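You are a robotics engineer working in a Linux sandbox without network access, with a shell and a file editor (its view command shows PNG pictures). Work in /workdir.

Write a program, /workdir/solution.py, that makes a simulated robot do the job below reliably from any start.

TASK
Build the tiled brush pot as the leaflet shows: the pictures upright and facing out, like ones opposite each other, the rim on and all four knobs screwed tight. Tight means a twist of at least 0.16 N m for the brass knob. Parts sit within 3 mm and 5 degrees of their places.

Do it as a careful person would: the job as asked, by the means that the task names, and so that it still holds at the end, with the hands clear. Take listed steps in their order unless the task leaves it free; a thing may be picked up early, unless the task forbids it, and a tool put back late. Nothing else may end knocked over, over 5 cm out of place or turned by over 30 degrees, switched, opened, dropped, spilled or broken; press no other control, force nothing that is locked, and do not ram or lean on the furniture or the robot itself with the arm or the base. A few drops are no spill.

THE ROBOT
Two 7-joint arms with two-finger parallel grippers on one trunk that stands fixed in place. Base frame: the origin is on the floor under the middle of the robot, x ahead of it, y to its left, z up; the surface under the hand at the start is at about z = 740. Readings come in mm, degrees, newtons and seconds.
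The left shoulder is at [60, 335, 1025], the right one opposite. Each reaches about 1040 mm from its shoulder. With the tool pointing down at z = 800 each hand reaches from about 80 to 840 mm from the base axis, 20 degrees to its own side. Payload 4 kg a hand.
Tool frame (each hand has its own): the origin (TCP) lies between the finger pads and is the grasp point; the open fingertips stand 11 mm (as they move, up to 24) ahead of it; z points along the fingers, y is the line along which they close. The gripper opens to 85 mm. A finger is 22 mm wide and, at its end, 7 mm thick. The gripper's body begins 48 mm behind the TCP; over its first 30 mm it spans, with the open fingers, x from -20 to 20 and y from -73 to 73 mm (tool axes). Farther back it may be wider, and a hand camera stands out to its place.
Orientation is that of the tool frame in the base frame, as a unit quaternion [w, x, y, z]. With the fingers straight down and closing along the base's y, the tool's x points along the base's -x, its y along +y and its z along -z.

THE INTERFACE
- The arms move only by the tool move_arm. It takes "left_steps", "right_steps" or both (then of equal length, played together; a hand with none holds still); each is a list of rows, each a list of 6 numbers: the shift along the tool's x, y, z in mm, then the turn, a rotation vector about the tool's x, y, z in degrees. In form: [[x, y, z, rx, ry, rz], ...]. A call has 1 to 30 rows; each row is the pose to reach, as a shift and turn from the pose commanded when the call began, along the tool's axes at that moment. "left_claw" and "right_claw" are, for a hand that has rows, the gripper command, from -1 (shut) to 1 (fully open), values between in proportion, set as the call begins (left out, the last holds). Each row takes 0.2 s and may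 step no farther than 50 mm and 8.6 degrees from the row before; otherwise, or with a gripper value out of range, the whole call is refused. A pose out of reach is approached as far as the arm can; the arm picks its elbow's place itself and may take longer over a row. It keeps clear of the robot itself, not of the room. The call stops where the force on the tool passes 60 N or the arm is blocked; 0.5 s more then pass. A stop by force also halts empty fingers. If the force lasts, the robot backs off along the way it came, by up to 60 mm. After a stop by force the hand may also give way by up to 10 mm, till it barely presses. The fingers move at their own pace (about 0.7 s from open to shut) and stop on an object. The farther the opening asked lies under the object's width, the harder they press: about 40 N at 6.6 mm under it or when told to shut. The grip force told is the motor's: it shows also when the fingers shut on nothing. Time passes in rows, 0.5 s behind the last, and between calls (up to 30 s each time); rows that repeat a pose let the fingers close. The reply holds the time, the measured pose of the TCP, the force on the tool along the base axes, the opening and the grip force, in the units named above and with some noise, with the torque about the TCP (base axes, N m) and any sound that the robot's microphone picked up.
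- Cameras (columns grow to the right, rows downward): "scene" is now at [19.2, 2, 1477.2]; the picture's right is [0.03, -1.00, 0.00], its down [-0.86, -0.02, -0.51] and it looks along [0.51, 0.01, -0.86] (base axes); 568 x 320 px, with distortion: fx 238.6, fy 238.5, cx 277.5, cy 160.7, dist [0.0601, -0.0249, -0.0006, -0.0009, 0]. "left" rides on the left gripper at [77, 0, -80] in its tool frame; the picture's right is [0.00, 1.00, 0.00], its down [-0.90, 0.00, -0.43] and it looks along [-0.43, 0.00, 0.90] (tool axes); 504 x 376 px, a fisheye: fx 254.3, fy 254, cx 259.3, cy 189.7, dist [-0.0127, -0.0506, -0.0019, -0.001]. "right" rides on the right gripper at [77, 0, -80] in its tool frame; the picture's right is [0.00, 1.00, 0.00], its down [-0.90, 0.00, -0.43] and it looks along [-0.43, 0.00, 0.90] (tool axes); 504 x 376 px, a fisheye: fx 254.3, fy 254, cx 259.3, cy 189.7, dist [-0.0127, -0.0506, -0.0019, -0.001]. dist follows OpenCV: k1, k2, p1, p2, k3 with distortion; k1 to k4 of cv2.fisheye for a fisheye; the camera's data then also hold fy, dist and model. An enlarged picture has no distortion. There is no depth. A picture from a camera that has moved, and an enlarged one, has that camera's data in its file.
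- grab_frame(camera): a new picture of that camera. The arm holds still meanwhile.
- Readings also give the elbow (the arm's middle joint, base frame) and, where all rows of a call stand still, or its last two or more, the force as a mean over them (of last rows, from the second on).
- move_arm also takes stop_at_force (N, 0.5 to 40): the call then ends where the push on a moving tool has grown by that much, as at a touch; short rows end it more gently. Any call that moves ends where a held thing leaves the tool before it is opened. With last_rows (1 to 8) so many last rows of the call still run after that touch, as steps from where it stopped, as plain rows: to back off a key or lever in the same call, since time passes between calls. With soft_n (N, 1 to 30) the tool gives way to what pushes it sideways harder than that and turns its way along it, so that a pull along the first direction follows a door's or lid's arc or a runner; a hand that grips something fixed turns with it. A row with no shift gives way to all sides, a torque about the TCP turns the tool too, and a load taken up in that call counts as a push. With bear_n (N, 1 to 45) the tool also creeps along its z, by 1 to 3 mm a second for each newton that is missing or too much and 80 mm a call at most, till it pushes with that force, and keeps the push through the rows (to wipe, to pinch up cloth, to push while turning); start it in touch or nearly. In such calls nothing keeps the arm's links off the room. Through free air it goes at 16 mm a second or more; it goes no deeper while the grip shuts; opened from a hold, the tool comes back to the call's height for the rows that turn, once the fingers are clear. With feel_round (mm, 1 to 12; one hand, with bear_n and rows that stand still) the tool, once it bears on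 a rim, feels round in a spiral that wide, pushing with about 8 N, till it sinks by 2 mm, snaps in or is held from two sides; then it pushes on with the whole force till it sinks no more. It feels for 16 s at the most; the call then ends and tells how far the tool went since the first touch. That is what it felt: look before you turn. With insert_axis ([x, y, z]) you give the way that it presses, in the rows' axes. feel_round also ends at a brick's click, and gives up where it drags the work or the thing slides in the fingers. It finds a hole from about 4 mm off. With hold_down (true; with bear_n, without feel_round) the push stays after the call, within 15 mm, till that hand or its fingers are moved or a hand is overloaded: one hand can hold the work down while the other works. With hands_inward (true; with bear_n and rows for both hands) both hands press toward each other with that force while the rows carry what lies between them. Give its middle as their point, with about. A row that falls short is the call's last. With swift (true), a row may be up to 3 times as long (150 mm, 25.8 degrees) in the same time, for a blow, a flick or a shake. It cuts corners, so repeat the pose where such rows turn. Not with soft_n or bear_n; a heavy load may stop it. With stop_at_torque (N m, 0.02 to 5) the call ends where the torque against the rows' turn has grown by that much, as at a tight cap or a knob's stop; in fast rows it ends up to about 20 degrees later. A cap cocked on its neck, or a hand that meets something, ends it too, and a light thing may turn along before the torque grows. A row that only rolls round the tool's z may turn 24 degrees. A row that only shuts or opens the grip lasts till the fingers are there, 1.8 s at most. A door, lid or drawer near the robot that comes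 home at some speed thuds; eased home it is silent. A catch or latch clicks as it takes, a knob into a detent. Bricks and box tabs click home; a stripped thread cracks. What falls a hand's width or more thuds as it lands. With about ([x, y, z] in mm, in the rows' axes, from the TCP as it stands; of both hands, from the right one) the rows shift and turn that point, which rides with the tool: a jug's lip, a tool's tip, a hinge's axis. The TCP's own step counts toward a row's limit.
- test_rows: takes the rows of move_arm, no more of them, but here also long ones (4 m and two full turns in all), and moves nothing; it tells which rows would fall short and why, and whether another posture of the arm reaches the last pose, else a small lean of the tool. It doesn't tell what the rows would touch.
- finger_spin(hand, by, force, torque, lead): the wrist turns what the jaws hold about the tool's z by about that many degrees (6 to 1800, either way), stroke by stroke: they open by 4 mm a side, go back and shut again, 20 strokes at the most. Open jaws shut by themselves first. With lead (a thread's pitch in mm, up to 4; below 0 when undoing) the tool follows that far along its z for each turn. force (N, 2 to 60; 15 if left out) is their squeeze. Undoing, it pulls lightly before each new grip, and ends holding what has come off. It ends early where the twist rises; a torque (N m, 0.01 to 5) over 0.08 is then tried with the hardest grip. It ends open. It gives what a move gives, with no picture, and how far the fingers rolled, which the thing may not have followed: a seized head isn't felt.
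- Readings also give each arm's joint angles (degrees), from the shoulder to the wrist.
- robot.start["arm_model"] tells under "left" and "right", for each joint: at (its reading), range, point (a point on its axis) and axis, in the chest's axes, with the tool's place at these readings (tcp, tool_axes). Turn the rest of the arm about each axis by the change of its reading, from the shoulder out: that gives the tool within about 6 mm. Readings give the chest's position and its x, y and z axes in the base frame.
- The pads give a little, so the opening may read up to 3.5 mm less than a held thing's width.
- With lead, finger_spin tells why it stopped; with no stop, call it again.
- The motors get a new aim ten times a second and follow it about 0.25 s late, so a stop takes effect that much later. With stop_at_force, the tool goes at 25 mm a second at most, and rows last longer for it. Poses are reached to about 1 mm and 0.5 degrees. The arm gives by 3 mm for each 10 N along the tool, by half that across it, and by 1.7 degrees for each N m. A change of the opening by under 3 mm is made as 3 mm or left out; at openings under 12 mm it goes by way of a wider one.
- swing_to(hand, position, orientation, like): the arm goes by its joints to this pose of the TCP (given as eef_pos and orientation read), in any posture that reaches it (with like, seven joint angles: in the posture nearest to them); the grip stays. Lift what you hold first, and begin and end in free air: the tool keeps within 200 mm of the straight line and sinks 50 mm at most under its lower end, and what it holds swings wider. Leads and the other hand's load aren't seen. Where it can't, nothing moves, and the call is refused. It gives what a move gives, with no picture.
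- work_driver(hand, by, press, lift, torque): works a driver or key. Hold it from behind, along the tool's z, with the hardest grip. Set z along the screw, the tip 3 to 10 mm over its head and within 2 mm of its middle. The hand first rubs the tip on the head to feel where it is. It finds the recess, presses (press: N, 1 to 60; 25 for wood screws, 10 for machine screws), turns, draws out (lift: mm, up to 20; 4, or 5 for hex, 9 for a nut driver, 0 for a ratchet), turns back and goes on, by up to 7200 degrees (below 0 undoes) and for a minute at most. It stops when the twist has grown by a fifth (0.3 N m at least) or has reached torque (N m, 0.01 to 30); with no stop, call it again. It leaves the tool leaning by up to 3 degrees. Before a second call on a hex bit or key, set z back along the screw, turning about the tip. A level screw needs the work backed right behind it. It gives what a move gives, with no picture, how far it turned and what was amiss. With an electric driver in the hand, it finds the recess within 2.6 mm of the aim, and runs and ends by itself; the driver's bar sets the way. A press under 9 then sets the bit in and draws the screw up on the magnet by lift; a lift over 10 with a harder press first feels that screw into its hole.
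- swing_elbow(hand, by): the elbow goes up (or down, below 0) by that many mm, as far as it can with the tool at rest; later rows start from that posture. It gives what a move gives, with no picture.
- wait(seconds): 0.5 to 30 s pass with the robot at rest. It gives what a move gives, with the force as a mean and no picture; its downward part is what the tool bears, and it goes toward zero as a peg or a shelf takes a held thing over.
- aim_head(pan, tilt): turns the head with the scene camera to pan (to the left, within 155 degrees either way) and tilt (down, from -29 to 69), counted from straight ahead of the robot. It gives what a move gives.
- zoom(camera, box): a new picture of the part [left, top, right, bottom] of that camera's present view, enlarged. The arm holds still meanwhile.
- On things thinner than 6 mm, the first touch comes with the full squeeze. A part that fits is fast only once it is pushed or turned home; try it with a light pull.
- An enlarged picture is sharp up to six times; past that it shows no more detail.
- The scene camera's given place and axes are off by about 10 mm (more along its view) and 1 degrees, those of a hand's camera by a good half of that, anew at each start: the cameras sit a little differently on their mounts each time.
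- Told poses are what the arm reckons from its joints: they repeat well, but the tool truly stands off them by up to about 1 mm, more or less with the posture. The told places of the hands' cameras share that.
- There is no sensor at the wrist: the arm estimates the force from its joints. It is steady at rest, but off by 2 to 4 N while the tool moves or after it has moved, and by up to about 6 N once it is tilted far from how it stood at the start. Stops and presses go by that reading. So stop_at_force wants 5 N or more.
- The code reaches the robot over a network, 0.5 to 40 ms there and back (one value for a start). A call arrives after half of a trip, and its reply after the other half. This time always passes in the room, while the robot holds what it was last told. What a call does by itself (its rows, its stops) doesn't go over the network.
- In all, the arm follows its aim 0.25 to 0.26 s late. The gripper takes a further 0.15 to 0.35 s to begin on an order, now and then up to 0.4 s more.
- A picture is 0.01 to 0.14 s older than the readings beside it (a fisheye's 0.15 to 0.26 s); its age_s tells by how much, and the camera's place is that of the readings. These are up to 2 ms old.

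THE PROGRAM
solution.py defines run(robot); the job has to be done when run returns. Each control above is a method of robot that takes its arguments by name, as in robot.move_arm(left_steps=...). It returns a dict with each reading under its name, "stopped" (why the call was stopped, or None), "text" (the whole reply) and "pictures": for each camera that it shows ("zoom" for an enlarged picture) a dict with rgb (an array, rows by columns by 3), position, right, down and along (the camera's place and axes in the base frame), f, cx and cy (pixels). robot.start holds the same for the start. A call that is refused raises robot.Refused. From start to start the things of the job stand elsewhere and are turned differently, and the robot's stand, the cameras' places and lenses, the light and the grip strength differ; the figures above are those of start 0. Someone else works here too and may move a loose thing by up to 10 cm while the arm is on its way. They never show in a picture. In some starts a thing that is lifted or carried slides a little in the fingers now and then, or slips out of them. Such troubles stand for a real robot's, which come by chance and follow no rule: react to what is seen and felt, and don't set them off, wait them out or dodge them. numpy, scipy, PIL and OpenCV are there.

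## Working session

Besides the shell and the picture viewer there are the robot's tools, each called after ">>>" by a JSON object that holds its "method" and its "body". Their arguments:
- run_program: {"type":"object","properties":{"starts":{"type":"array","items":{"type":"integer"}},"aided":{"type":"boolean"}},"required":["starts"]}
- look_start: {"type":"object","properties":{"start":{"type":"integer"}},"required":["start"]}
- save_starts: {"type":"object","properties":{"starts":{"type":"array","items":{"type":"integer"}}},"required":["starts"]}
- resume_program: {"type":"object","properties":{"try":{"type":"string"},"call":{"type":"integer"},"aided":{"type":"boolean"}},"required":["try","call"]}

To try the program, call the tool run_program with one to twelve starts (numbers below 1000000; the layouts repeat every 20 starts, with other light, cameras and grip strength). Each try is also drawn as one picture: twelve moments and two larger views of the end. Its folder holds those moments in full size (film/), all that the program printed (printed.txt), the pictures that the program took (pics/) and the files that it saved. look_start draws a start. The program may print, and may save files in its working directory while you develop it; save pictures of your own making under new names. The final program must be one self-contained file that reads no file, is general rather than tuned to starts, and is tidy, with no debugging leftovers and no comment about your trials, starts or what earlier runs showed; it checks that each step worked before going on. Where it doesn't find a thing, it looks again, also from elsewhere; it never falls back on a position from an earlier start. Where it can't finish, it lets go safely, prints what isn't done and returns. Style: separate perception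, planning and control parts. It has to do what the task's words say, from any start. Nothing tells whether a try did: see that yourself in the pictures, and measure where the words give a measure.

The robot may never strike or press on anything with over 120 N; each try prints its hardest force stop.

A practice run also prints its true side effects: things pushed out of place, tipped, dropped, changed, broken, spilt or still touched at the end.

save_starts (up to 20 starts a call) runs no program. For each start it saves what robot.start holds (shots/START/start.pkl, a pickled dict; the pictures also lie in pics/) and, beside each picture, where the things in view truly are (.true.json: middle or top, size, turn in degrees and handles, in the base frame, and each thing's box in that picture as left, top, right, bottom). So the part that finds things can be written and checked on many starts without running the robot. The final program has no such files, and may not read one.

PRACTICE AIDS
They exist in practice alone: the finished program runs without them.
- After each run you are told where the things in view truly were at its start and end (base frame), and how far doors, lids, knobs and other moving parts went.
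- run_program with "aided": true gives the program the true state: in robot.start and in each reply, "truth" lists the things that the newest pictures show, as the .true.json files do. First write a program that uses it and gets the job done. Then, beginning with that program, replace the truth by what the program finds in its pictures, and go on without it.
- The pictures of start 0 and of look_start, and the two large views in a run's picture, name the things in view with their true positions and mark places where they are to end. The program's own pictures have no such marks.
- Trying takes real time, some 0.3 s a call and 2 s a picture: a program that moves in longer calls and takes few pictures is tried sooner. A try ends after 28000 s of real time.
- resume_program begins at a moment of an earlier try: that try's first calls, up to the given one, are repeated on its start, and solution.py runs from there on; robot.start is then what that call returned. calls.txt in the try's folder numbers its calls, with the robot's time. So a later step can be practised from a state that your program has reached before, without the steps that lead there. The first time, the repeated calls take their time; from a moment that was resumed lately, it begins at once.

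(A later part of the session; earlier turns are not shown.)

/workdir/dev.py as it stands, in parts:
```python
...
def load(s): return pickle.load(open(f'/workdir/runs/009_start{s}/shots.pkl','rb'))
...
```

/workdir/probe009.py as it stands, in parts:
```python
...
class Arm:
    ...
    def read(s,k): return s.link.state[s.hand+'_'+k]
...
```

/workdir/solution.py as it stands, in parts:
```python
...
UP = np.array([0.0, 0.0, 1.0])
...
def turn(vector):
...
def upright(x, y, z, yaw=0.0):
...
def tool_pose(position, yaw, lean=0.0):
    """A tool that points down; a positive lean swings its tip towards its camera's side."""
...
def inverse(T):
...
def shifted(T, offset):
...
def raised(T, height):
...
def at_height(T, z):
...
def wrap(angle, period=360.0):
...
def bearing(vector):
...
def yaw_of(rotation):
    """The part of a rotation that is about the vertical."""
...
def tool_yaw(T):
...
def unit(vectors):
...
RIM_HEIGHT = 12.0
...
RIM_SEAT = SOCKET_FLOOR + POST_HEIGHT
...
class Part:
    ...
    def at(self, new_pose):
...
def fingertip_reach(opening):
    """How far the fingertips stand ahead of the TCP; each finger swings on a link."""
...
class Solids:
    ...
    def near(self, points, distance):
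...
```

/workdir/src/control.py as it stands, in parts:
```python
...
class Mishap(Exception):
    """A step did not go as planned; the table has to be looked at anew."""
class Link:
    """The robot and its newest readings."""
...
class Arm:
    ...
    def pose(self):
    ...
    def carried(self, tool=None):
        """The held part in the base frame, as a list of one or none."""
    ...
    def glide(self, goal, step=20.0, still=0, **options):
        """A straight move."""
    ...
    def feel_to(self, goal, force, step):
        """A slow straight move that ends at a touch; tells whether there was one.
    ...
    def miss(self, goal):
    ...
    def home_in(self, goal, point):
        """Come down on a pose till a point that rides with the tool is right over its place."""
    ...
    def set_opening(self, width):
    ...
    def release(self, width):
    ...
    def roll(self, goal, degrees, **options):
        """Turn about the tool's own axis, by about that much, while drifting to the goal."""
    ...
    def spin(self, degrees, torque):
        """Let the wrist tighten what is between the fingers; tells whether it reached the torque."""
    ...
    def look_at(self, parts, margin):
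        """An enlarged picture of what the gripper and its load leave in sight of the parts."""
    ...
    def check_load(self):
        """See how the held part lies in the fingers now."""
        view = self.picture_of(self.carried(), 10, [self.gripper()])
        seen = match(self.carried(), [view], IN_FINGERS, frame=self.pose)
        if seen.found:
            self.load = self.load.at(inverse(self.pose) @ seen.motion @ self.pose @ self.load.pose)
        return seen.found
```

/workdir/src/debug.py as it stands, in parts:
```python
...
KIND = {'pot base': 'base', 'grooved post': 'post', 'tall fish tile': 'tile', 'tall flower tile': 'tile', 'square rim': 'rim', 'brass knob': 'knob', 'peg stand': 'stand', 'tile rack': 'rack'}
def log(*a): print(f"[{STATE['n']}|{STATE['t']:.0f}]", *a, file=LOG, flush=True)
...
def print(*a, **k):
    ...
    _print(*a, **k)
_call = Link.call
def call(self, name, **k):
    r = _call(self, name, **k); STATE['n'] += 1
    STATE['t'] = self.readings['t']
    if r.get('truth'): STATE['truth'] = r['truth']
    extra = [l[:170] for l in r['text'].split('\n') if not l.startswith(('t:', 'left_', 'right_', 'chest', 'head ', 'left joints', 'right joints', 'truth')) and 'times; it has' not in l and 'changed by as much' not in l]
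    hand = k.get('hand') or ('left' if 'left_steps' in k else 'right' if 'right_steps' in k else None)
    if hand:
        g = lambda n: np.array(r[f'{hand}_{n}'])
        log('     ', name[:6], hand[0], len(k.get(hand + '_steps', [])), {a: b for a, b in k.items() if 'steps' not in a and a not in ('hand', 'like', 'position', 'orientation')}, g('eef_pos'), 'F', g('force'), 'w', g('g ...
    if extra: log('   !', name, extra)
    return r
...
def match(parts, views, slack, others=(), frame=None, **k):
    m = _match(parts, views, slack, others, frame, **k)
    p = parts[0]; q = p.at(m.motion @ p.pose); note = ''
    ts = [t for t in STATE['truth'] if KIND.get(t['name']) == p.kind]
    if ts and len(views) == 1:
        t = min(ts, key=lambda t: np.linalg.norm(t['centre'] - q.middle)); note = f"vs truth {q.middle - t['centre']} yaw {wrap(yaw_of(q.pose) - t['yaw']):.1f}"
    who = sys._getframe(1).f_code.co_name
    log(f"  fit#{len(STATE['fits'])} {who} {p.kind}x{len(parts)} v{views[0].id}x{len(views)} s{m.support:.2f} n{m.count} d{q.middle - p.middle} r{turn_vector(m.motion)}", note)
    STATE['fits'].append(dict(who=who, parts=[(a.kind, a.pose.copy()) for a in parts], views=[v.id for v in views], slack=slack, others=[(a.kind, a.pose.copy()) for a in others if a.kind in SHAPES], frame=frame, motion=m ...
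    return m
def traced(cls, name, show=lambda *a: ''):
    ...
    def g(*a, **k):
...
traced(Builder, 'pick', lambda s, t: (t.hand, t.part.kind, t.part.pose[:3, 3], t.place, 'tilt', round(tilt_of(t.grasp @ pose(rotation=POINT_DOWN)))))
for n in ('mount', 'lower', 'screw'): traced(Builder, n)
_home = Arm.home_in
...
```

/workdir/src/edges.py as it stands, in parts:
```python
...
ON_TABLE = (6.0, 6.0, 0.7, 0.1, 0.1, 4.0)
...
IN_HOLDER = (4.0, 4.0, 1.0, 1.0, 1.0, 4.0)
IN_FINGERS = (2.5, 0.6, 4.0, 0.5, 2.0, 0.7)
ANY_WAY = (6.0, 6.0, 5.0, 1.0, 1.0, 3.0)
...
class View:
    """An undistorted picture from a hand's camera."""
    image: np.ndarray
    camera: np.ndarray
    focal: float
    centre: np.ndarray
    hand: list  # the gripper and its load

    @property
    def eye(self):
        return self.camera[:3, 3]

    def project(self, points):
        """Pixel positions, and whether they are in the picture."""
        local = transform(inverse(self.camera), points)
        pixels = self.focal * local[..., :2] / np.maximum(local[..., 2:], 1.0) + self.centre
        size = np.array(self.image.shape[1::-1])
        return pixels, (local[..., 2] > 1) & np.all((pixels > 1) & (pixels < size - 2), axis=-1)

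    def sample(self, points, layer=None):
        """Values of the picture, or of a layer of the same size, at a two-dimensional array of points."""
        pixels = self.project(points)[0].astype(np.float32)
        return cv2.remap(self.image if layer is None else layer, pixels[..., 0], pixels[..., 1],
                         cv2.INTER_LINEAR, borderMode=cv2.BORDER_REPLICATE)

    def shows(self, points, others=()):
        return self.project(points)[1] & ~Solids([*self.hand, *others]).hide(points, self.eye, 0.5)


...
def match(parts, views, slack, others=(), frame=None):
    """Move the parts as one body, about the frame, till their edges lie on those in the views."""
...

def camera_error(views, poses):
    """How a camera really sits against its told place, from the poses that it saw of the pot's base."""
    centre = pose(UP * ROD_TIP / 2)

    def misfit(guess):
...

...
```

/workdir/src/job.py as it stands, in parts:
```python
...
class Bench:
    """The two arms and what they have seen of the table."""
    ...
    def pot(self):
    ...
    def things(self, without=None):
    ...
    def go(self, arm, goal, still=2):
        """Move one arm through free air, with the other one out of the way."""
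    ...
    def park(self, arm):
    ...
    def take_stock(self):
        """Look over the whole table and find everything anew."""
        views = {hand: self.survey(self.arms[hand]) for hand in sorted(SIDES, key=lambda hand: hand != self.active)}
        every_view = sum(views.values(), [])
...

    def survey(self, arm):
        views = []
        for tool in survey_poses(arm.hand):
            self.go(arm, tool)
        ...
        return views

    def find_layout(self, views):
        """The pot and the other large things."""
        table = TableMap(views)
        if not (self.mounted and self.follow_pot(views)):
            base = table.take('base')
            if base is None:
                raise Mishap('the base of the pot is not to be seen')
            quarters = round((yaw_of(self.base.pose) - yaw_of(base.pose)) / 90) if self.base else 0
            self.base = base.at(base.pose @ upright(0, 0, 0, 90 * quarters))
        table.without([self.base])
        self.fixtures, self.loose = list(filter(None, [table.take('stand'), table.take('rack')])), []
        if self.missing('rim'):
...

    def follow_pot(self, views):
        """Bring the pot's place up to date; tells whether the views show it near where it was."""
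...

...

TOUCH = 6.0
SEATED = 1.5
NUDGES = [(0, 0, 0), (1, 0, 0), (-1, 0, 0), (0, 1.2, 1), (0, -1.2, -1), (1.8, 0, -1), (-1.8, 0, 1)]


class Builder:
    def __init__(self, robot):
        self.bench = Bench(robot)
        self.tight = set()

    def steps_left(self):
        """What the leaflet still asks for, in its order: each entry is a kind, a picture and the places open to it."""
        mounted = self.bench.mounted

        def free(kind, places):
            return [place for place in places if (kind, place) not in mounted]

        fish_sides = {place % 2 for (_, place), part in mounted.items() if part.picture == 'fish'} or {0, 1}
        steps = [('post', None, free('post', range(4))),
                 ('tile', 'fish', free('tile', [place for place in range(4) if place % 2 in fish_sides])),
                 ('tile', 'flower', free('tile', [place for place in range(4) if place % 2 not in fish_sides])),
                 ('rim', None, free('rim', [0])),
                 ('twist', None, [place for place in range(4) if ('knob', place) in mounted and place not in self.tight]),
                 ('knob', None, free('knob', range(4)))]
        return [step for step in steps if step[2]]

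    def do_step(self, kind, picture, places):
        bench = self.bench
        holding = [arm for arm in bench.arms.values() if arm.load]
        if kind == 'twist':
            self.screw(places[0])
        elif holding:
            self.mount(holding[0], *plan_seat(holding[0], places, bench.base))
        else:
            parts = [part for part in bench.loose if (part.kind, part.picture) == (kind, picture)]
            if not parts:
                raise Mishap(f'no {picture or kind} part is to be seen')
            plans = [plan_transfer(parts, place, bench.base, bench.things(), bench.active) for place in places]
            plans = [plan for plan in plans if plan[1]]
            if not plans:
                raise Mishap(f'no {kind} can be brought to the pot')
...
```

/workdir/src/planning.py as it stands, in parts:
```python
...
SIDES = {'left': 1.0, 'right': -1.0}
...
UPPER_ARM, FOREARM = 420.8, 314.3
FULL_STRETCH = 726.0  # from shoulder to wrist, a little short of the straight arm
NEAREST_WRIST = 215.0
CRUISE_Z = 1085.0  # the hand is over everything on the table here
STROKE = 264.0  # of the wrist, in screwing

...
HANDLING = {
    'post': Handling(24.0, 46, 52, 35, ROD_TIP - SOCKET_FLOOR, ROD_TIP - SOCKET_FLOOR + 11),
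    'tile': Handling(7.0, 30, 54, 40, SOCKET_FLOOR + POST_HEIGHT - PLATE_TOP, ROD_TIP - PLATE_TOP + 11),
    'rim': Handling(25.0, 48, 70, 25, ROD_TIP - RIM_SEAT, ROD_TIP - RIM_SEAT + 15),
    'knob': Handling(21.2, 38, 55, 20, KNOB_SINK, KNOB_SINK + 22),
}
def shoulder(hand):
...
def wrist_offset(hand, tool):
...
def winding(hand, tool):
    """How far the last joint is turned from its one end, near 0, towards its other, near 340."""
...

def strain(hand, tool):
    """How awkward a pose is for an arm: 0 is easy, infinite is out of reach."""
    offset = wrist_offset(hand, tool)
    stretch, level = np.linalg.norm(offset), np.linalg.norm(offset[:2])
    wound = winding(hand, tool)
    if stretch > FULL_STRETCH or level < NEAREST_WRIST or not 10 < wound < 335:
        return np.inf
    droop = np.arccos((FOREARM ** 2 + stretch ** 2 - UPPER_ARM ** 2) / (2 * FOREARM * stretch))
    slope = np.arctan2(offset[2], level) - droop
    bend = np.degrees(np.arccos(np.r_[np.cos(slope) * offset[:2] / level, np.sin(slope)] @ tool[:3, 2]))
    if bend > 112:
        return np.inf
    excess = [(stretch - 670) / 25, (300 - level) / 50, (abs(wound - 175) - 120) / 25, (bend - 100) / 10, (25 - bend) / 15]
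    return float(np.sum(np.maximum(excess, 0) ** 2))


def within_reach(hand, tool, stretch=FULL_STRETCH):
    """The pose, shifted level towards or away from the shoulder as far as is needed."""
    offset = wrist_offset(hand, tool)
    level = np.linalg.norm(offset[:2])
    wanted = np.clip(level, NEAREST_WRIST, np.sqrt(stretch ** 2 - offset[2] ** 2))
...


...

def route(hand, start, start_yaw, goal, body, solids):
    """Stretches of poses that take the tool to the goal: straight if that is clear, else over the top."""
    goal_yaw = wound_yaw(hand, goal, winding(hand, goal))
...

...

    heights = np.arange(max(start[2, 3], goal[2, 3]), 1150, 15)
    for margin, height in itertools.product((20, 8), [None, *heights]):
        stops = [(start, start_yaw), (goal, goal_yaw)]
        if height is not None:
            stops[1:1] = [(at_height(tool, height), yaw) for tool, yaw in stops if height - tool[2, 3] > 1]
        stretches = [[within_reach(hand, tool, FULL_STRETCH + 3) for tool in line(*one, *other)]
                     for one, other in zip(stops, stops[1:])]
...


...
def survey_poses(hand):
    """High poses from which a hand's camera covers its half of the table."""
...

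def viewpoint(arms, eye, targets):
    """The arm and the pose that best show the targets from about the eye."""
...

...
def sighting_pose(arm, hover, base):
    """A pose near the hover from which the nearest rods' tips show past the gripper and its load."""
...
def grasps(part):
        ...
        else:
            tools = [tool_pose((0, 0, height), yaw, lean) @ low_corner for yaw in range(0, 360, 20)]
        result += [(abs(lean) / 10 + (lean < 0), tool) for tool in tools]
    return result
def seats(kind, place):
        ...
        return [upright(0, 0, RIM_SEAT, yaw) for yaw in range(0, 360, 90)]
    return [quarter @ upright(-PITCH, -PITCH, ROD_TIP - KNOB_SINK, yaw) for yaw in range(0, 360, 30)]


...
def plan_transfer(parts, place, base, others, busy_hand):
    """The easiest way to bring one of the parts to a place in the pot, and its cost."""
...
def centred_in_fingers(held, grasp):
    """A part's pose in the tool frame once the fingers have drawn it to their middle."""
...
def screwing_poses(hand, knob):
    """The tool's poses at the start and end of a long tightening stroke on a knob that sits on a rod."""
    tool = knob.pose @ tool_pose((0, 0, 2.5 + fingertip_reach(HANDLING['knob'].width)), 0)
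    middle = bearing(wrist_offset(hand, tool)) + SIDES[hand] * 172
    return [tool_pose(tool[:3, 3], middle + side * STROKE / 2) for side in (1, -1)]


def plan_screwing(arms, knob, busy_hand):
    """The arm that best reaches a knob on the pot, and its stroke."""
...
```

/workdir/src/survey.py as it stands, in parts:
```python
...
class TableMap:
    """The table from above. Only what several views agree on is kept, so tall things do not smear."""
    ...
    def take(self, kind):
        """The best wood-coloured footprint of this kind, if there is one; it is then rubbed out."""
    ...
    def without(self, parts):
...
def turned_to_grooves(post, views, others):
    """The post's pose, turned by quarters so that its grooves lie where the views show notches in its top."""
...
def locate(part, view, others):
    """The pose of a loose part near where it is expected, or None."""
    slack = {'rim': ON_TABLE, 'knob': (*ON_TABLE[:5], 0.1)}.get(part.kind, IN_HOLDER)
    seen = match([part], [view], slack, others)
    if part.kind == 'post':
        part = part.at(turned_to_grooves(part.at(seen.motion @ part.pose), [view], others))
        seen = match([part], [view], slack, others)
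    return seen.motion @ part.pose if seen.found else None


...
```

```bash
cd /workdir; python - <<'E'
def sub(p,a,b,n=1):
    s=open(p).read(); assert a in s,(p,a); open(p,'w').write(s.replace(a,b) if n==0 else s.replace(a,b,n))
# ---- perception
sub('src/edges.py',"IN_FINGERS = (2.5, 0.6, 4.0, 0.5, 2.0, 0.7)","IN_FINGERS = (1.2, 1.0, 3.0, 0.5, 0.7, 0.7)\nSLIPPED = (3.0, 1.0, 7.0, 2.0, 3.0, 1.5)")
sub('src/edges.py','''    @property
    def found(self):
        return self.support > 0.25
''','''    @property
    def found(self):
        return self.support > 0.25
''')
sub('src/edges.py','''def camera_error(''','''def match_near_first(parts, views, slacks, others=(), frame=None):
    """A match within the first slack, unless a wider one is clearly better."""
    best = None
    for slack in slacks:
        seen = match(parts, views, slack, others, frame)
        if best is None or seen.support > best.support + 0.06:
            best = seen
    return best


def camera_error(''')
sub('src/survey.py','''    slack = {'rim': ON_TABLE, 'knob': (*ON_TABLE[:5], 0.1)}.get(part.kind, IN_HOLDER)
    seen = match([part], [view], slack, others)
    if part.kind == 'post':
        part = part.at(turned_to_grooves(part.at(seen.motion @ part.pose), [view], others))
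        seen = match([part], [view], slack, others)
    return seen.motion @ part.pose if seen.found else None
''','''    slack = ON_TABLE if part.kind in ('rim', 'knob') else IN_HOLDER
    seen = match([part], [view], slack, others)
    part = part.at(seen.motion @ part.pose)
    turns = {'post': lambda: [turned_to_grooves(part, [view], others)],
             'knob': lambda: [part.pose @ upright(0, 0, 0, yaw) for yaw in (0, -10, 10)]}.get(part.kind, lambda: [part.pose])
    seen, start = max(((match([part.at(start)], [view], (1, 1, *slack[2:]), others), start) for start in turns()),
                      key=lambda pair: pair[0].support)
    return seen.motion @ start if seen.found else None
''')
# ---- planning
sub('src/planning.py','STROKE = 264.0','STROKE = 270.0')
sub('src/planning.py','''def strain(hand, tool):
    """How awkward a pose is for an arm: 0 is easy, infinite is out of reach."""
    offset = wrist_offset(hand, tool)
    stretch, level = np.linalg.norm(offset), np.linalg.norm(offset[:2])
    wound = winding(hand, tool)
    if stretch > FULL_STRETCH or level < NEAREST_WRIST or not 10 < wound < 335:
        return np.inf
    droop = np.arccos((FOREARM ** 2 + stretch ** 2 - UPPER_ARM ** 2) / (2 * FOREARM * stretch))
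    slope = np.arctan2(offset[2], level) - droop
    bend = np.degrees(np.arccos(np.r_[np.cos(slope) * offset[:2] / level, np.sin(slope)] @ tool[:3, 2]))
    if bend > 112:
        return np.inf
''','''def wrist_bend(hand, tool):
    """The angle between the forearm and the tool, with the elbow up."""
    offset = wrist_offset(hand, tool)
    stretch, level = np.linalg.norm(offset), np.linalg.norm(offset[:2])
    droop = np.arccos(np.clip((FOREARM ** 2 + stretch ** 2 - UPPER_ARM ** 2) / (2 * FOREARM * stretch), -1, 1))
    slope = np.arctan2(offset[2], level) - droop
    return np.degrees(np.arccos(np.clip(np.r_[np.cos(slope) * offset[:2] / level, np.sin(slope)] @ tool[:3, 2], -1, 1)))


def strain(hand, tool):
    """How awkward a pose is for an arm: 0 is easy, infinite is out of reach."""
    offset = wrist_offset(hand, tool)
    stretch, level = np.linalg.norm(offset), np.linalg.norm(offset[:2])
    wound = winding(hand, tool)
    if stretch > FULL_STRETCH or level < NEAREST_WRIST or not 10 < wound < 335:
        return np.inf
    bend = wrist_bend(hand, tool)
    if bend > FULL_BEND:
        return np.inf
''')
sub('src/planning.py','NEAREST_WRIST = 215.0','NEAREST_WRIST = 215.0\nFULL_BEND = 112.0')
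sub('src/planning.py','''    """The pose, shifted level towards or away from the shoulder as far as is needed."""
    offset = wrist_offset(hand, tool)
''','''    """The pose, tipped outwards and shifted level towards or away from the shoulder as far as is needed."""
    excess = wrist_bend(hand, tool) - FULL_BEND - 1
    if excess > 0:
        tool = pose(tool[:3, 3], turn(excess * unit(np.cross(wrist_offset(hand, tool), UP))) @ tool[:3, :3])
    offset = wrist_offset(hand, tool)
''')
sub('src/planning.py','''def route(hand, start, start_yaw, goal, body, solids):
    """Stretches of poses that take the tool to the goal: straight if that is clear, else over the top."""''','''def route(hand, start, start_yaw, goal, body, solids):
    """Stretches of poses that take the tool up as far as is needed, across, and down to the goal."""''')
sub('src/planning.py','''    heights = np.arange(max(start[2, 3], goal[2, 3]), 1150, 15)
    for margin, height in itertools.product((20, 8), [None, *heights]):
        stops = [(start, start_yaw), (goal, goal_yaw)]
        if height is not None:
            stops[1:1] = [(at_height(tool, height), yaw) for tool, yaw in stops if height - tool[2, 3] > 1]
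''','''    for margin, height in itertools.product((20, 8), max(start[2, 3], goal[2, 3]) + np.arange(0, 300, 15)):
        stops = [(start, start_yaw), (goal, goal_yaw)]
        stops[1:1] = [(at_height(tool, height), yaw) for tool, yaw in stops if height - tool[2, 3] > 10]
''')
sub('src/planning.py','''def viewpoint(''','''def glancing_poses(tool, hand):
    """Poses a little higher and round about, from which a hand that carries something sees what is near."""
    middle = at_height(tool, max(tool[2, 3] + 30, 1000))[:3, 3]
    return [within_reach(hand, tool_pose(middle + turn([0, 0, yaw]) @ (40, 0, 0), yaw), 712)
            for yaw in bearing(middle - shoulder(hand)) + SIDES[hand] * np.array([50, 130, 210, 290])]


def viewpoint(''')
sub('src/planning.py',"for yaw in range(0, 360, 20)]\n        result","for yaw in range(0, 360, 30)]\n        result")
sub('src/planning.py','''    tool = knob.pose @ tool_pose((0, 0, 2.5 + fingertip_reach(HANDLING['knob'].width)), 0)
    middle = bearing(wrist_offset(hand, tool)) + SIDES[hand] * 172
''','''    tool = knob.pose @ tool_pose((0, 0, 2.5 + fingertip_reach(HANDLING['knob'].width)), 0)
    middle = bearing(wrist_offset(hand, tool)) + SIDES[hand] * 172
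    middle += wrap(yaw_of(knob.pose) - middle - STROKE / 2, 30)
''')
# ---- control
sub('src/control.py',"seen = match(self.carried(), [view], IN_FINGERS, frame=self.pose)","seen = match_near_first(self.carried(), [view], (IN_FINGERS, SLIPPED), frame=self.pose)")
s=open('src/job.py').read()
i=s.index('TOUCH = 6.0')
s=s[:i]+'''TOUCH = 6.0
SEATED = {'post': 2.2, 'tile': 4.0, 'rim': 2.5, 'knob': 2.2}  # how near its seat a part has to come to rest
NUDGES = [(0, 0, 0), (1.2, 0, 0), (-1.2, 0, 0), (0, 1.2, 1), (0, -1.2, -1)]  # along the tool's x and y, and in yaw
FREE_TURNING = 6 * STROKE  # a knob runs down at least this far before it meets the rim
TIGHT = 0.24  # N m


class Builder:
    def __init__(self, robot):
        self.bench = Bench(robot)
        self.turned = [0.0] * 4
        self.tight = set()

    def steps_left(self):
        """What the leaflet still asks for, in its order: each entry is a kind, a picture and the places open to it."""
        mounted = self.bench.mounted

        def free(kind, places):
            return [place for place in places if (kind, place) not in mounted]

        fish_sides = {place % 2 for (_, place), part in mounted.items() if part.picture == 'fish'} or {0, 1}
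        steps = [('post', None, free('post', range(4))),
                 ('tile', 'fish', free('tile', [place for place in range(4) if place % 2 in fish_sides])),
                 ('tile', 'flower', free('tile', [place for place in range(4) if place % 2 not in fish_sides])),
                 ('rim', None, free('rim', [0])),
                 ('twist', None, [place for place in range(4) if ('knob', place) in mounted and place not in self.tight]),
                 ('knob', None, free('knob', range(4)))]
        return [step for step in steps if step[2]]

    def do_step(self, kind, picture, places):
        bench = self.bench
        if kind == 'twist':
            self.screw(places[0])
            return
        parts = [part for part in bench.loose if (part.kind, part.picture) == (kind, picture)]
        if not parts:
            raise Mishap(f'no {picture or kind} part is to be seen')
        plans = [plan_transfer(parts, place, bench.base, bench.things(), bench.active) for place in places]
        plans = [plan for plan in plans if plan[1]]
        if not plans:
            raise Mishap(f'no {kind} can be brought to the pot')
        transfer = max(plans, key=lambda plan: plan[0])[1]
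        if self.pick(transfer):
            self.mount(bench.arms[transfer.hand], transfer.place, transfer.seat)

    def pick(self, transfer):
        """Take a part; tells False if a close look shows it so different that the plan must be made anew."""
        bench, arm, part = self.bench, self.bench.arms[transfer.hand], transfer.part
        handling = HANDLING[part.kind]
        arm.set_opening(handling.opening)
        bench.go(arm, raised(part.pose @ transfer.grasp, handling.look_from))
        seen = locate(part, arm.look_at([part], 12), bench.things(without=part))
        if seen is None:
            raise Mishap(f'the {part.kind} is not where it was')
        turned, part.pose = abs(yaw_of(inverse(part.pose) @ seen)) > 20, seen
        goal = part.pose @ transfer.grasp
        if turned or np.isinf(strain(arm.hand, goal)):
            return False
        arm.glide(raised(goal, handling.look_from - 15))
        if arm.feel_to(goal, 8.0, 5.0) and arm.miss(goal)[0] > 3:
            arm.glide(raised(goal, handling.look_from))
            raise Mishap(f'the fingers met something on the way to the {part.kind}')
        arm.set_opening(0)
        if abs(arm.opening - handling.width) > 2:
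            arm.set_opening(handling.opening)
            arm.glide(raised(goal, handling.look_from))
            raise Mishap(f'the fingers did not shut on the {part.kind}')
        bench.loose.remove(part)
        arm.load = part.at(centred_in_fingers(inverse(arm.pose) @ part.pose, transfer.grasp))
        arm.glide(raised(arm.pose, handling.lift), step=12.0)
        return True

    def sight(self, arm, seat):
        """Go near the seat and look at the pot and at the held part."""
        bench, handling = self.bench, HANDLING[arm.load.kind]
        for _ in range(2):
            hover = raised(bench.base.pose @ seat @ inverse(arm.load.pose), handling.hover)
            bench.go(arm, sighting_pose(arm, hover, bench.base))
            if bench.follow_pot([arm.look_at(bench.pot, 10)]):
                arm.check_load()
                return
            bench.find_pot(bench.survey(arm, glancing_poses(arm.pose, arm.hand)))
        raise Mishap('the pot is not to be made out')

    def mount(self, arm, place, seat):
        """Put the held part in its seat, let go and see that it is there."""
        bench, part = self.bench, arm.load
        handling = HANDLING[part.kind]
        for nudges in (NUDGES[:1], NUDGES):
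            self.sight(arm, seat)
            hover = raised(bench.base.pose @ seat @ inverse(arm.load.pose), handling.hover)
            arm.glide(hover)
            if self.lower(arm, bench.base.pose @ seat, nudges):
                break
            arm.glide(hover, step=12.0)
        else:
            raise Mishap(f'the {part.kind} does not go into its seat')
        arm.release(handling.opening)
        bench.mounted[part.kind, place] = part.at(seat)
        if part.kind != 'knob':
            arm.glide(raised(arm.pose, handling.look_from), still=2)
            placed = bench.pot[-1]
            seen = match([placed], [arm.look_at([placed], 10)], IN_HOLDER, bench.things()[:-1])
            if not seen.found:
                raise Mishap(f'the {part.kind} is not to be seen in its seat')

    @staticmethod
    def lower(arm, seat, nudges):
        """Lower the held part into a seat, trying a little aside where it catches; tells whether it got home."""
        kind = arm.load.kind
        height = HANDLING[kind].entry + 3
        for x, y, yaw in nudges:
            aside = turn([0, 0, tool_yaw(arm.pose)]) @ (-x, y, 0)
            goal = shifted(seat, aside) @ upright(0, 0, 0, yaw * (kind != 'knob')) @ inverse(arm.load.pose)
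            arm.home_in(raised(goal, height), arm.load.pose[:3, 3])
            for level, step in ((height - 10, 2.0), (10, 5.0), (-5, 2.0)):
                if -5 <= level < arm.pose[2, 3] - goal[2, 3] - 1 and arm.feel_to(raised(goal, level), TOUCH, step):
                    break
            if arm.carried()[0].pose[2, 3] - seat[2, 3] > SEATED[kind]:
                arm.check_load()
            gap = arm.carried()[0].pose[2, 3] - seat[2, 3]
            if gap < SEATED[kind]:
                return True
            height = gap + 4
            arm.glide(raised(arm.pose, 5))
        return False

    def look_at_knob(self, arm, place):
        """The knob on a rod as it stands now, or None."""
        bench = self.bench
        if not bench.follow_pot([arm.look_at(bench.pot, 10)]):
            raise Mishap('the pot is not where it was')
        knob = bench.mounted['knob', place]
        knob = knob.at(bench.base.pose @ knob.pose)
        seen = locate(knob, arm.look_at([knob], 10), ())
        return None if seen is None else knob.at(knob.pose @ upright(0, 0, 0, yaw_of(inverse(knob.pose) @ seen)))

    def screw(self, place):
        """Run a knob down its rod and tighten it."""
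        bench, handling = self.bench, HANDLING['knob']
        knob = bench.mounted['knob', place]
        arm, (start, _) = plan_screwing(bench.arms.values(), knob.at(bench.base.pose @ knob.pose), bench.active)
        arm.set_opening(handling.opening)
        bench.go(arm, raised(start, handling.look_from))
        placed = self.look_at_knob(arm, place)
        if placed is None:
            del bench.mounted['knob', place]
            raise Mishap('the knob is not on its rod')
        start, end = screwing_poses(arm.hand, placed)
        arm.glide(raised(start, 15))
        arm.home_in(start, np.zeros(3))
        self.run_down(arm, place, start, end)
        for _ in range(6):
            if arm.spin(120, TIGHT):
                break
        else:
            raise Mishap('the knob does not come tight')
        arm.set_opening(handling.opening)
        arm.glide(raised(arm.pose, handling.look_from), still=2)
        knob.pose = at_height(knob.pose, RIM_SEAT + RIM_HEIGHT)
        self.look_at_knob(arm, place)
        self.tight.add(place)

    def run_down(self, arm, place, start, end):
        """Long strokes of the wrist, for as long as the knob is sure to turn freely."""
        before = self.turned[place]
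        while self.turned[place] < FREE_TURNING - 60:
            arm.set_opening(0)
            goal, left = raised(end, (before - self.turned[place] - STROKE) / 360), STROKE
            while left > 20:
                yaw = arm.yaw
                arm.roll(goal, -left, stop_at_torque=0.3)
                left -= yaw - arm.yaw
                self.turned[place] += yaw - arm.yaw
                if yaw - arm.yaw < 15:
                    return
            arm.set_opening(HANDLING['knob'].opening - 6)
            if self.turned[place] < FREE_TURNING - 60:
                arm.roll(raised(start, (before - self.turned[place]) / 360), STROKE - left)
            else:
                arm.roll(arm.pose @ upright(0, 0, 0, -180), 180)


def run(robot):
    builder = Builder(robot)
    for _ in range(3):
        try:
            builder.bench.take_stock()
            while builder.steps_left():
                builder.do_step(*builder.steps_left()[0])
            break
        except Mishap as mishap:
            print(f'Looking again: {mishap}.')
            if any(arm.load for arm in builder.bench.arms.values()):
                return
    for arm in builder.bench.arms.values():
        builder.bench.park(arm)
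'''
open('src/job.py','w').write(s)
sub('src/job.py','''        views = {hand: self.survey(self.arms[hand]) for hand in sorted(SIDES, key=lambda hand: hand != self.active)}''','''        views = {hand: self.survey(self.arms[hand], survey_poses(hand))
                 for hand in sorted(SIDES, key=lambda hand: hand != self.active)}''')
sub('src/job.py','''    def survey(self, arm):
        views = []
        for tool in survey_poses(arm.hand):''','''    def survey(self, arm, tools):
        views = []
        for tool in tools:''')
sub('src/job.py','''        table = TableMap(views)
        if not (self.mounted and self.follow_pot(views)):
            base = table.take('base')
            if base is None:
                raise Mishap('the base of the pot is not to be seen')
            quarters = round((yaw_of(self.base.pose) - yaw_of(base.pose)) / 90) if self.base else 0
            self.base = base.at(base.pose @ upright(0, 0, 0, 90 * quarters))
        table.without([self.base])
''','''        self.find_pot(views)
        table = TableMap(views).without([self.base])
''')
sub('src/job.py','''    def follow_pot(self, views):''','''    def find_pot(self, views):
        if self.mounted and self.follow_pot(views):
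            return
        base = TableMap(views).take('base')
        if base is None:
            raise Mishap('the base of the pot is not to be seen')
        quarters = round((yaw_of(self.base.pose) - yaw_of(base.pose)) / 90) if self.base else 0
        self.base = base.at(base.pose @ upright(0, 0, 0, 90 * quarters))
        if self.calibrated:
            self.follow_pot(views)

    def follow_pot(self, views):''')
# ---- logging
sub('src/debug.py',"""'j', g('joint angles').astype(int), 'STOP' if r['stopped'] else '')""","""'j', g('joint angles').astype(int), 'Mz', g('moment')[2], 'STOP' if r['stopped'] else '', near(r, g('eef_pos')))""")
sub('src/debug.py',"_call = Link.call","""def near(r, p):
    ts = [t for t in r.get('truth') or [] if KIND.get(t['name']) in ('post', 'tile', 'rim', 'knob') and np.linalg.norm(t['centre'][:2] - p[:2]) < (55 if 'rim' in t['name'] else 14) and abs(t['centre'][2] - p[2]) < 70]
    t = min(ts, key=lambda t: np.linalg.norm(t['centre'] - p)) if ts else None
    base = [b['yaw'] for b in r.get('truth') or [] if b['name'] == 'pot base']
    return f"| {KIND[t['name']]} {t['centre'] - p} z{t['foot_top_z'][0]:.0f} y{t['yaw']:.0f} t{t['tilt']} base{base}" if t else ''
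_call = Link.call""")
sub('src/debug.py',"for n in ('mount', 'lower', 'screw'): traced(Builder, n)","""for n in ('mount', 'screw'): traced(Builder, n)
_lower = Builder.lower
def lower(arm, seat, nudges):
    r = _lower(arm, seat, nudges); log('GAP', arm.load.kind, r, round(arm.carried()[0].pose[2, 3] - seat[2, 3], 1), len(nudges)); return r
Builder.lower = staticmethod(lower)""")
sub('src/debug.py',"who = sys._getframe(1).f_code.co_name","who = sys._getframe(1).f_code.co_name; who = {'match_near_first': sys._getframe(2).f_code.co_name, '<genexpr>': 'locate'}.get(who, who)")
E
python build.py debug; python -c "import ast;ast.parse(open('solution.py').read())"
```

```text
(no output)
```

>>> {"method": "run_program", "body": {"starts": [0,1,2,3,4,5], "aided": true}}

```text
start 0: the program ran to its end; ended at 463 s after 301 calls; force stops 0; side effects: pot knob0 is still touched; picture: runs/014_start0/film.png
truly, at the start (base frame, mm): pot base middle [454.0, 30.0, 809.0], turned 167.0 degrees; grooved post middle [389.0, 162.0, 804.0], turned -84.0 degrees; tall fish tile middle [431.0, -215.0, 802.0], turned -90.0 degrees; grooved post middle [451.0, 168.0, 804.0], turned 6.0 degrees; tall flower tile middle [493.0, -215.0, 802.0], turned -90.0 degrees; grooved post middle [512.0, 175.0, 804.0], turned -84.0 degrees; tall fish tile middle [555.0, -215.0, 802.0], turned -90.0 degrees; grooved post middle [574.0, 181.0, 804.0], turned -174.0 degrees; tall flower tile middle [617.0, -215.0, 802.0], turned -90.0 degrees; square rim middle [511.0, 336.0, 746.0], turned -172.0 degrees; brass knob middle [580.0, 49.0, 749.0], turned -54.0 degrees; brass knob middle [334.0, -307.0, 749.0], turned -30.0 degrees; brass knob middle [493.0, -431.0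, 749.0], turned -72.0 degrees; brass knob middle [482.0, -301.0, 749.0], turned 106.0 degrees; tile rack middle [524.0, -215.0, 759.0], turned -90.0 degrees; peg stand middle [482.0, 172.0, 757.0], turned -84.0 degrees
truly, at the end (base frame, mm): pot base middle [453.0, 30.0, 809.0], turned 167.0 degrees; grooved post middle [420.0, 84.0, 804.0], turned -104.0 degrees; tall fish tile middle [463.0, 74.0, 807.0], turned 167.0 degrees; grooved post middle [399.0, -4.0, 804.0], turned -12.0 degrees; tall flower tile middle [409.0, 40.0, 807.0], turned -103.0 degrees; grooved post middle [507.0, 64.0, 804.0], turned 168.0 degrees; tall fish tile middle [444.0, -14.0, 807.0], turned -13.0 degrees; grooved post middle [487.0, -25.0, 804.0], turned 77.0 degrees; tall flower tile middle [497.0, 19.0, 807.0], turned 77.0 degrees; square rim middle [453.0, 31.0, 863.0], turned 167.0 degrees; brass knob middle [460.0, 33.0, 983.0], turned 32.0 degrees; brass knob middle [334.0, -307.0, 749.0], turned -30.0 degrees; brass knob middle [493.0, -431.0, 749.0], turned -72.0 degrees; brass knob middle [482.0, -301.0, 749.0], turned 106.0 degrees; peg stand middle [482.0, 172.0, 757.0], turned -84.0 degrees; tile rack middle [522.0, -215.0, 759.0], turned -90.0 degrees
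[301|463] Looking again: the pot is not to be made out.
end t 463.4 calls 301 pictures 73 cpu 20

start 1: the program ran to its end; ended at 425 s after 282 calls; force stops 0; side effects: pot rim is still touched; picture: runs/014_start1/film.png
truly, at the start (base frame, mm): pot base middle [530.0, -121.0, 809.0], turned 20.0 degrees; grooved post middle [329.0, 22.0, 804.0], turned -75.0 degrees; tall fish tile middle [377.0, -300.0, 802.0], turned -102.0 degrees; grooved post middle [389.0, 37.0, 804.0], turned 15.0 degrees; tall flower tile middle [438.0, -313.0, 802.0], turned -102.0 degrees; grooved post middle [449.0, 53.0, 804.0], turned -75.0 degrees; tall fish tile middle [499.0, -326.0, 802.0], turned -102.0 degrees; grooved post middle [509.0, 68.0, 804.0], turned -165.0 degrees; tall flower tile middle [559.0, -339.0, 802.0], turned -102.0 degrees; square rim middle [535.0, 301.0, 746.0], turned -101.0 degrees; brass knob middle [425.0, -436.0, 749.0], turned 41.0 degrees; brass knob middle [530.0, -540.0, 749.0], turned -64.0 degrees; brass knob middle [341.0, -166.0, 749.0], turned -36.0 degrees; brass knob middle [698.0, -419.0, 749.0], turned 7.0 degrees; tile rack middle [468.0, -319.0, 759.0], turned -102.0 degrees; peg stand middle [419.0, 45.0, 757.0], turned -75.0 degrees
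truly, at the end (base frame, mm): pot base middle [530.0, -121.0, 809.0], turned 20.0 degrees; grooved post middle [557.0, -63.0, 804.0], turned -159.0 degrees; tall fish tile middle [572.0, -105.0, 807.0], turned 110.0 degrees; grooved post middle [503.0, -179.0, 804.0], turned 20.0 degrees; tall flower tile middle [515.0, -79.0, 807.0], turned -160.0 degrees; grooved post middle [472.0, -94.0, 804.0], turned -70.0 degrees; tall fish tile middle [488.0, -136.0, 807.0], turned -70.0 degrees; grooved post middle [588.0, -148.0, 804.0], turned 112.0 degrees; tall flower tile middle [546.0, -163.0, 807.0], turned 20.0 degrees; square rim middle [474.0, -91.0, 980.0], turned 70.0 degrees; brass knob middle [425.0, -436.0, 749.0], turned 41.0 degrees; brass knob middle [530.0, -540.0, 749.0], turned -64.0 degrees; brass knob middle [341.0, -166.0, 749.0], turned -36.0 degrees; brass knob middle [698.0, -419.0, 749.0], turned 7.0 degrees; leaflet middle [769.0, -141.0, 873.0], turned -94.0 degrees; peg stand middle [419.0, 45.0, 757.0], turned -76.0 degrees
[282|425] Looking again: the pot is not to be made out.
end t 424.7 calls 282 pictures 69 cpu 17

start 2: the program ran to its end; ended at 351 s after 243 calls; force stops 0; side effects: pot tile2 is still touched; picture: runs/014_start2/film.png
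truly, at the start (base frame, mm): pot base middle [408.0, 59.0, 809.0], turned -124.0 degrees; grooved post middle [354.0, 230.0, 804.0], turned -94.0 degrees; tall fish tile middle [368.0, -253.0, 802.0], turned -81.0 degrees; grooved post middle [416.0, 226.0, 804.0], turned -4.0 degrees; tall flower tile middle [429.0, -243.0, 802.0], turned -81.0 degrees; grooved post middle [478.0, 222.0, 804.0], turned -94.0 degrees; tall fish tile middle [490.0, -233.0, 802.0], turned -81.0 degrees; grooved post middle [540.0, 218.0, 804.0], turned 176.0 degrees; tall flower tile middle [551.0, -223.0, 802.0], turned -81.0 degrees; square rim middle [662.0, 330.0, 746.0], turned -84.0 degrees; brass knob middle [652.0, -292.0, 749.0], turned -81.0 degrees; brass knob middle [525.0, -77.0, 749.0], turned 78.0 degrees; brass knob middle [651.0, -176.0, 749.0], turned -120.0 degrees; brass knob middle [563.0, -336.0, 749.0], turned 65.0 degrees; peg stand middle [447.0, 224.0, 757.0], turned -94.0 degrees; tile rack middle [459.0, -238.0, 759.0], turned -81.0 degrees
truly, at the end (base frame, mm): pot base middle [407.0, 59.0, 809.0], turned -125.0 degrees; grooved post middle [418.0, -4.0, 804.0], turned 55.0 degrees; tall fish tile middle [433.0, 95.0, 807.0], turned 145.0 degrees; grooved post middle [344.0, 48.0, 804.0], turned -35.0 degrees; tall flower tile middle [428.0, -243.0, 802.0], turned -81.0 degrees; grooved post middle [396.0, 122.0, 804.0], turned -125.0 degrees; tall fish tile middle [381.0, 23.0, 945.0], turned -34.0 degrees; grooved post middle [470.0, 70.0, 804.0], turned 145.0 degrees; tall flower tile middle [551.0, -223.0, 802.0], turned -81.0 degrees; square rim middle [662.0, 330.0, 746.0], turned -84.0 degrees; brass knob middle [652.0, -292.0, 749.0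], turned -81.0 degrees; brass knob middle [525.0, -77.0, 749.0], turned 78.0 degrees; brass knob middle [651.0, -176.0, 749.0], turned -120.0 degrees; brass knob middle [563.0, -336.0, 749.0], turned 65.0 degrees; peg stand middle [447.0, 224.0, 757.0], turned -93.0 degrees; unfired yellow dish middle [334.0, 590.0, 750.0], turned -83.0 degrees
[243|351] Looking again: the tile does not go into its seat.
end t 351.3 calls 243 pictures 57 cpu 15

start 3: the program ran to its end; ended at 1351 s after 553 calls; force stops 0; side effects: none; picture: runs/014_start3/film.png
truly, at the start (base frame, mm): pot base middle [454.0, 84.0, 809.0], turned -89.0 degrees; grooved post middle [447.0, 227.0, 804.0], turned -94.0 degrees; tall fish tile middle [487.0, -241.0, 802.0], turned -86.0 degrees; grooved post middle [509.0, 222.0, 804.0], turned -4.0 degrees; tall flower tile middle [548.0, -236.0, 802.0], turned -86.0 degrees; grooved post middle [571.0, 218.0, 804.0], turned -94.0 degrees; tall fish tile middle [610.0, -231.0, 802.0], turned -86.0 degrees; grooved post middle [633.0, 213.0, 804.0], turned 176.0 degrees; tall flower tile middle [672.0, -226.0, 802.0], turned -86.0 degrees; square rim middle [663.0, 32.0, 746.0], turned 169.0 degrees; brass knob middle [790.0, -244.0, 749.0], turned -178.0 degrees; brass knob middle [421.0, -14.0, 749.0], turned -52.0 degrees; brass knob middle [706.0, -332.0, 749.0], turned -102.0 degrees; brass knob middle [578.0, -104.0, 749.0], turned 175.0 degrees; peg stand middle [540.0, 220.0, 757.0], turned -94.0 degrees; tile rack middle [579.0, -234.0, 759.0], turned -86.0 degrees
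truly, at the end (base frame, mm): pot base middle [458.0, 91.0, 809.0], turned -98.0 degrees; grooved post middle [419.0, 142.0, 804.0], turned -97.0 degrees; tall fish tile middle [502.0, 85.0, 807.0], turned 82.0 degrees; grooved post middle [407.0, 53.0, 804.0], turned -8.0 degrees; tall flower tile middle [464.0, 137.0, 807.0], turned 172.0 degrees; grooved post middle [509.0, 130.0, 804.0], turned 171.0 degrees; tall fish tile middle [413.0, 97.0, 807.0], turned -98.0 degrees; grooved post middle [496.0, 40.0, 804.0], turned 82.0 degrees; tall flower tile middle [451.0, 47.0, 807.0], turned -8.0 degrees; square rim middle [458.0, 91.0, 863.0], turned 172.0 degrees; brass knob middle [420.0, 142.0, 878.0], turned -161.0 degrees; brass knob middle [496.0, 40.0, 878.0], turned -40.0 degrees; brass knob middle [407.0, 53.0, 878.0], turned -93.0 degrees; brass knob middle [509.0, 129.0, 878.0], turned 172.0 degrees; unfired yellow dish middle [434.0, 590.0, 750.0], turned -83.0 degrees; unfired pink tile middle [439.0, 680.0, 744.0], turned -95.0 degrees
[275|422] Looking again: the fingers did not shut on the rim.
end t 1350.7 calls 553 pictures 104 cpu 38

start 4: the program ran to its end; ended at 368 s after 228 calls; force stops 0; side effects: none; picture: runs/014_start4/film.png
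truly, at the start (base frame, mm): pot base middle [596.0, -17.0, 809.0], turned 25.0 degrees; grooved post middle [411.0, 151.0, 804.0], turned -87.0 degrees; tall fish tile middle [483.0, -269.0, 802.0], turned -102.0 degrees; grooved post middle [473.0, 154.0, 804.0], turned 3.0 degrees; tall flower tile middle [544.0, -282.0, 802.0], turned -102.0 degrees; grooved post middle [535.0, 157.0, 804.0], turned -87.0 degrees; tall fish tile middle [605.0, -294.0, 802.0], turned -102.0 degrees; grooved post middle [597.0, 160.0, 804.0], turned -177.0 degrees; tall flower tile middle [665.0, -307.0, 802.0], turned -102.0 degrees; square rim middle [633.0, 305.0, 746.0], turned -45.0 degrees; brass knob middle [634.0, -165.0, 749.0], turned 100.0 degrees; brass knob middle [392.0, -415.0, 749.0], turned 88.0 degrees; brass knob middle [467.0, -94.0, 749.0], turned 163.0 degrees; brass knob middle [747.0, -349.0, 749.0], turned 53.0 degrees; peg stand middle [504.0, 156.0, 757.0], turned -87.0 degrees; tile rack middle [574.0, -288.0, 759.0], turned -102.0 degrees
truly, at the end (base frame, mm): pot base middle [596.0, -17.0, 809.0], turned 25.0 degrees; grooved post middle [459.0, 84.0, 792.0], turned -77.0 degrees; tall fish tile middle [483.0, -269.0, 802.0], turned -102.0 degrees; grooved post middle [574.0, -77.0, 804.0], turned 25.0 degrees; tall flower tile middle [544.0, -282.0, 802.0], turned -102.0 degrees; grooved post middle [618.0, 43.0, 804.0], turned -155.0 degrees; tall fish tile middle [605.0, -294.0, 802.0], turned -102.0 degrees; grooved post middle [655.0, -39.0, 804.0], turned 115.0 degrees; tall flower tile middle [665.0, -307.0, 802.0], turned -102.0 degrees; square rim middle [633.0, 305.0, 746.0], turned -45.0 degrees; brass knob middle [634.0,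 -165.0, 749.0], turned 100.0 degrees; brass knob middle [392.0, -415.0, 749.0], turned 88.0 degrees; brass knob middle [467.0, -94.0, 749.0], turned 163.0 degrees; brass knob middle [747.0, -349.0, 749.0], turned 53.0 degrees; unfired yellow dish middle [434.0, 540.0, 750.0], turned -83.0 degrees; unfired pink tile middle [439.0, 630.0, 744.0], turned -95.0 degrees
[95|158] Looking again: the post slipped out of the fingers.
[189|310] Looking again: the post slipped out of the fingers.
[226|361] Looking again: no post part is to be seen.
end t 368.1 calls 228 pictures 76 cpu 32

start 5: the program ran to its end; ended at 743 s after 434 calls; force stops 0; side effects: pot knob3 is still touched; picture: runs/014_start5/film.png
truly, at the start (base frame, mm): pot base middle [468.0, -141.0, 809.0], turned -176.0 degrees; grooved post middle [382.0, 62.0, 804.0], turned -111.0 degrees; tall fish tile middle [426.0, -306.0, 802.0], turned -89.0 degrees; grooved post middle [441.0, 41.0, 804.0], turned -21.0 degrees; tall flower tile middle [488.0, -305.0, 802.0], turned -89.0 degrees; grooved post middle [499.0, 19.0, 804.0], turned -111.0 degrees; tall fish tile middle [550.0, -304.0, 802.0], turned -89.0 degrees; grooved post middle [557.0, -3.0, 804.0], turned 159.0 degrees; tall flower tile middle [612.0, -303.0, 802.0], turned -89.0 degrees; square rim middle [432.0, 276.0, 746.0], turned -37.0 degrees; brass knob middle [551.0, -480.0, 749.0], turned 73.0 degrees; brass knob middle [578.0, -431.0, 749.0], turned -154.0 degrees; brass knob middle [447.0, -509.0, 749.0], turned 159.0 degrees; brass knob middle [667.0, -458.0, 749.0], turned 129.0 degrees; peg stand middle [470.0, 30.0, 757.0], turned -111.0 degrees; tile rack middle [519.0, -305.0, 759.0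], turned -89.0 degrees
truly, at the end (base frame, mm): pot base middle [467.0, -136.0, 809.0], turned -177.0 degrees; grooved post middle [509.0, -89.0, 804.0], turned -177.0 degrees; tall fish tile middle [421.0, -139.0, 807.0], turned -87.0 degrees; grooved post middle [424.0, -184.0, 804.0], turned 3.0 degrees; tall flower tile middle [465.0, -91.0, 807.0], turned -177.0 degrees; grooved post middle [419.0, -94.0, 804.0], turned -88.0 degrees; tall fish tile middle [512.0, -134.0, 807.0], turned 93.0 degrees; grooved post middle [514.0, -179.0, 804.0], turned 94.0 degrees; tall flower tile middle [468.0, -182.0, 807.0], turned 3.0 degrees; square rim middle [467.0, -136.0, 863.0], turned -87.0 degrees; brass knob middle [551.0, -480.0, 749.0], turned 73.0 degrees; brass knob middle [510.0, -89.0, 878.0], turned -144.0 degrees; brass knob middle [420.0, -94.0, 884.0], turned -136.0 degrees; brass knob middle [419.0, -91.0, 925.0], turned 169.0 degrees; peg stand middle [469.0, 30.0, 757.0], turned -111.0 degrees; tile rack middle [519.0, -305.0, 759.0], turned -89.0 degrees
[359|649] Looking again: the knob is not on its rod.
[434|743] Looking again: the knob does not go into its seat.
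end t 742.9 calls 434 pictures 93 cpu 31
```

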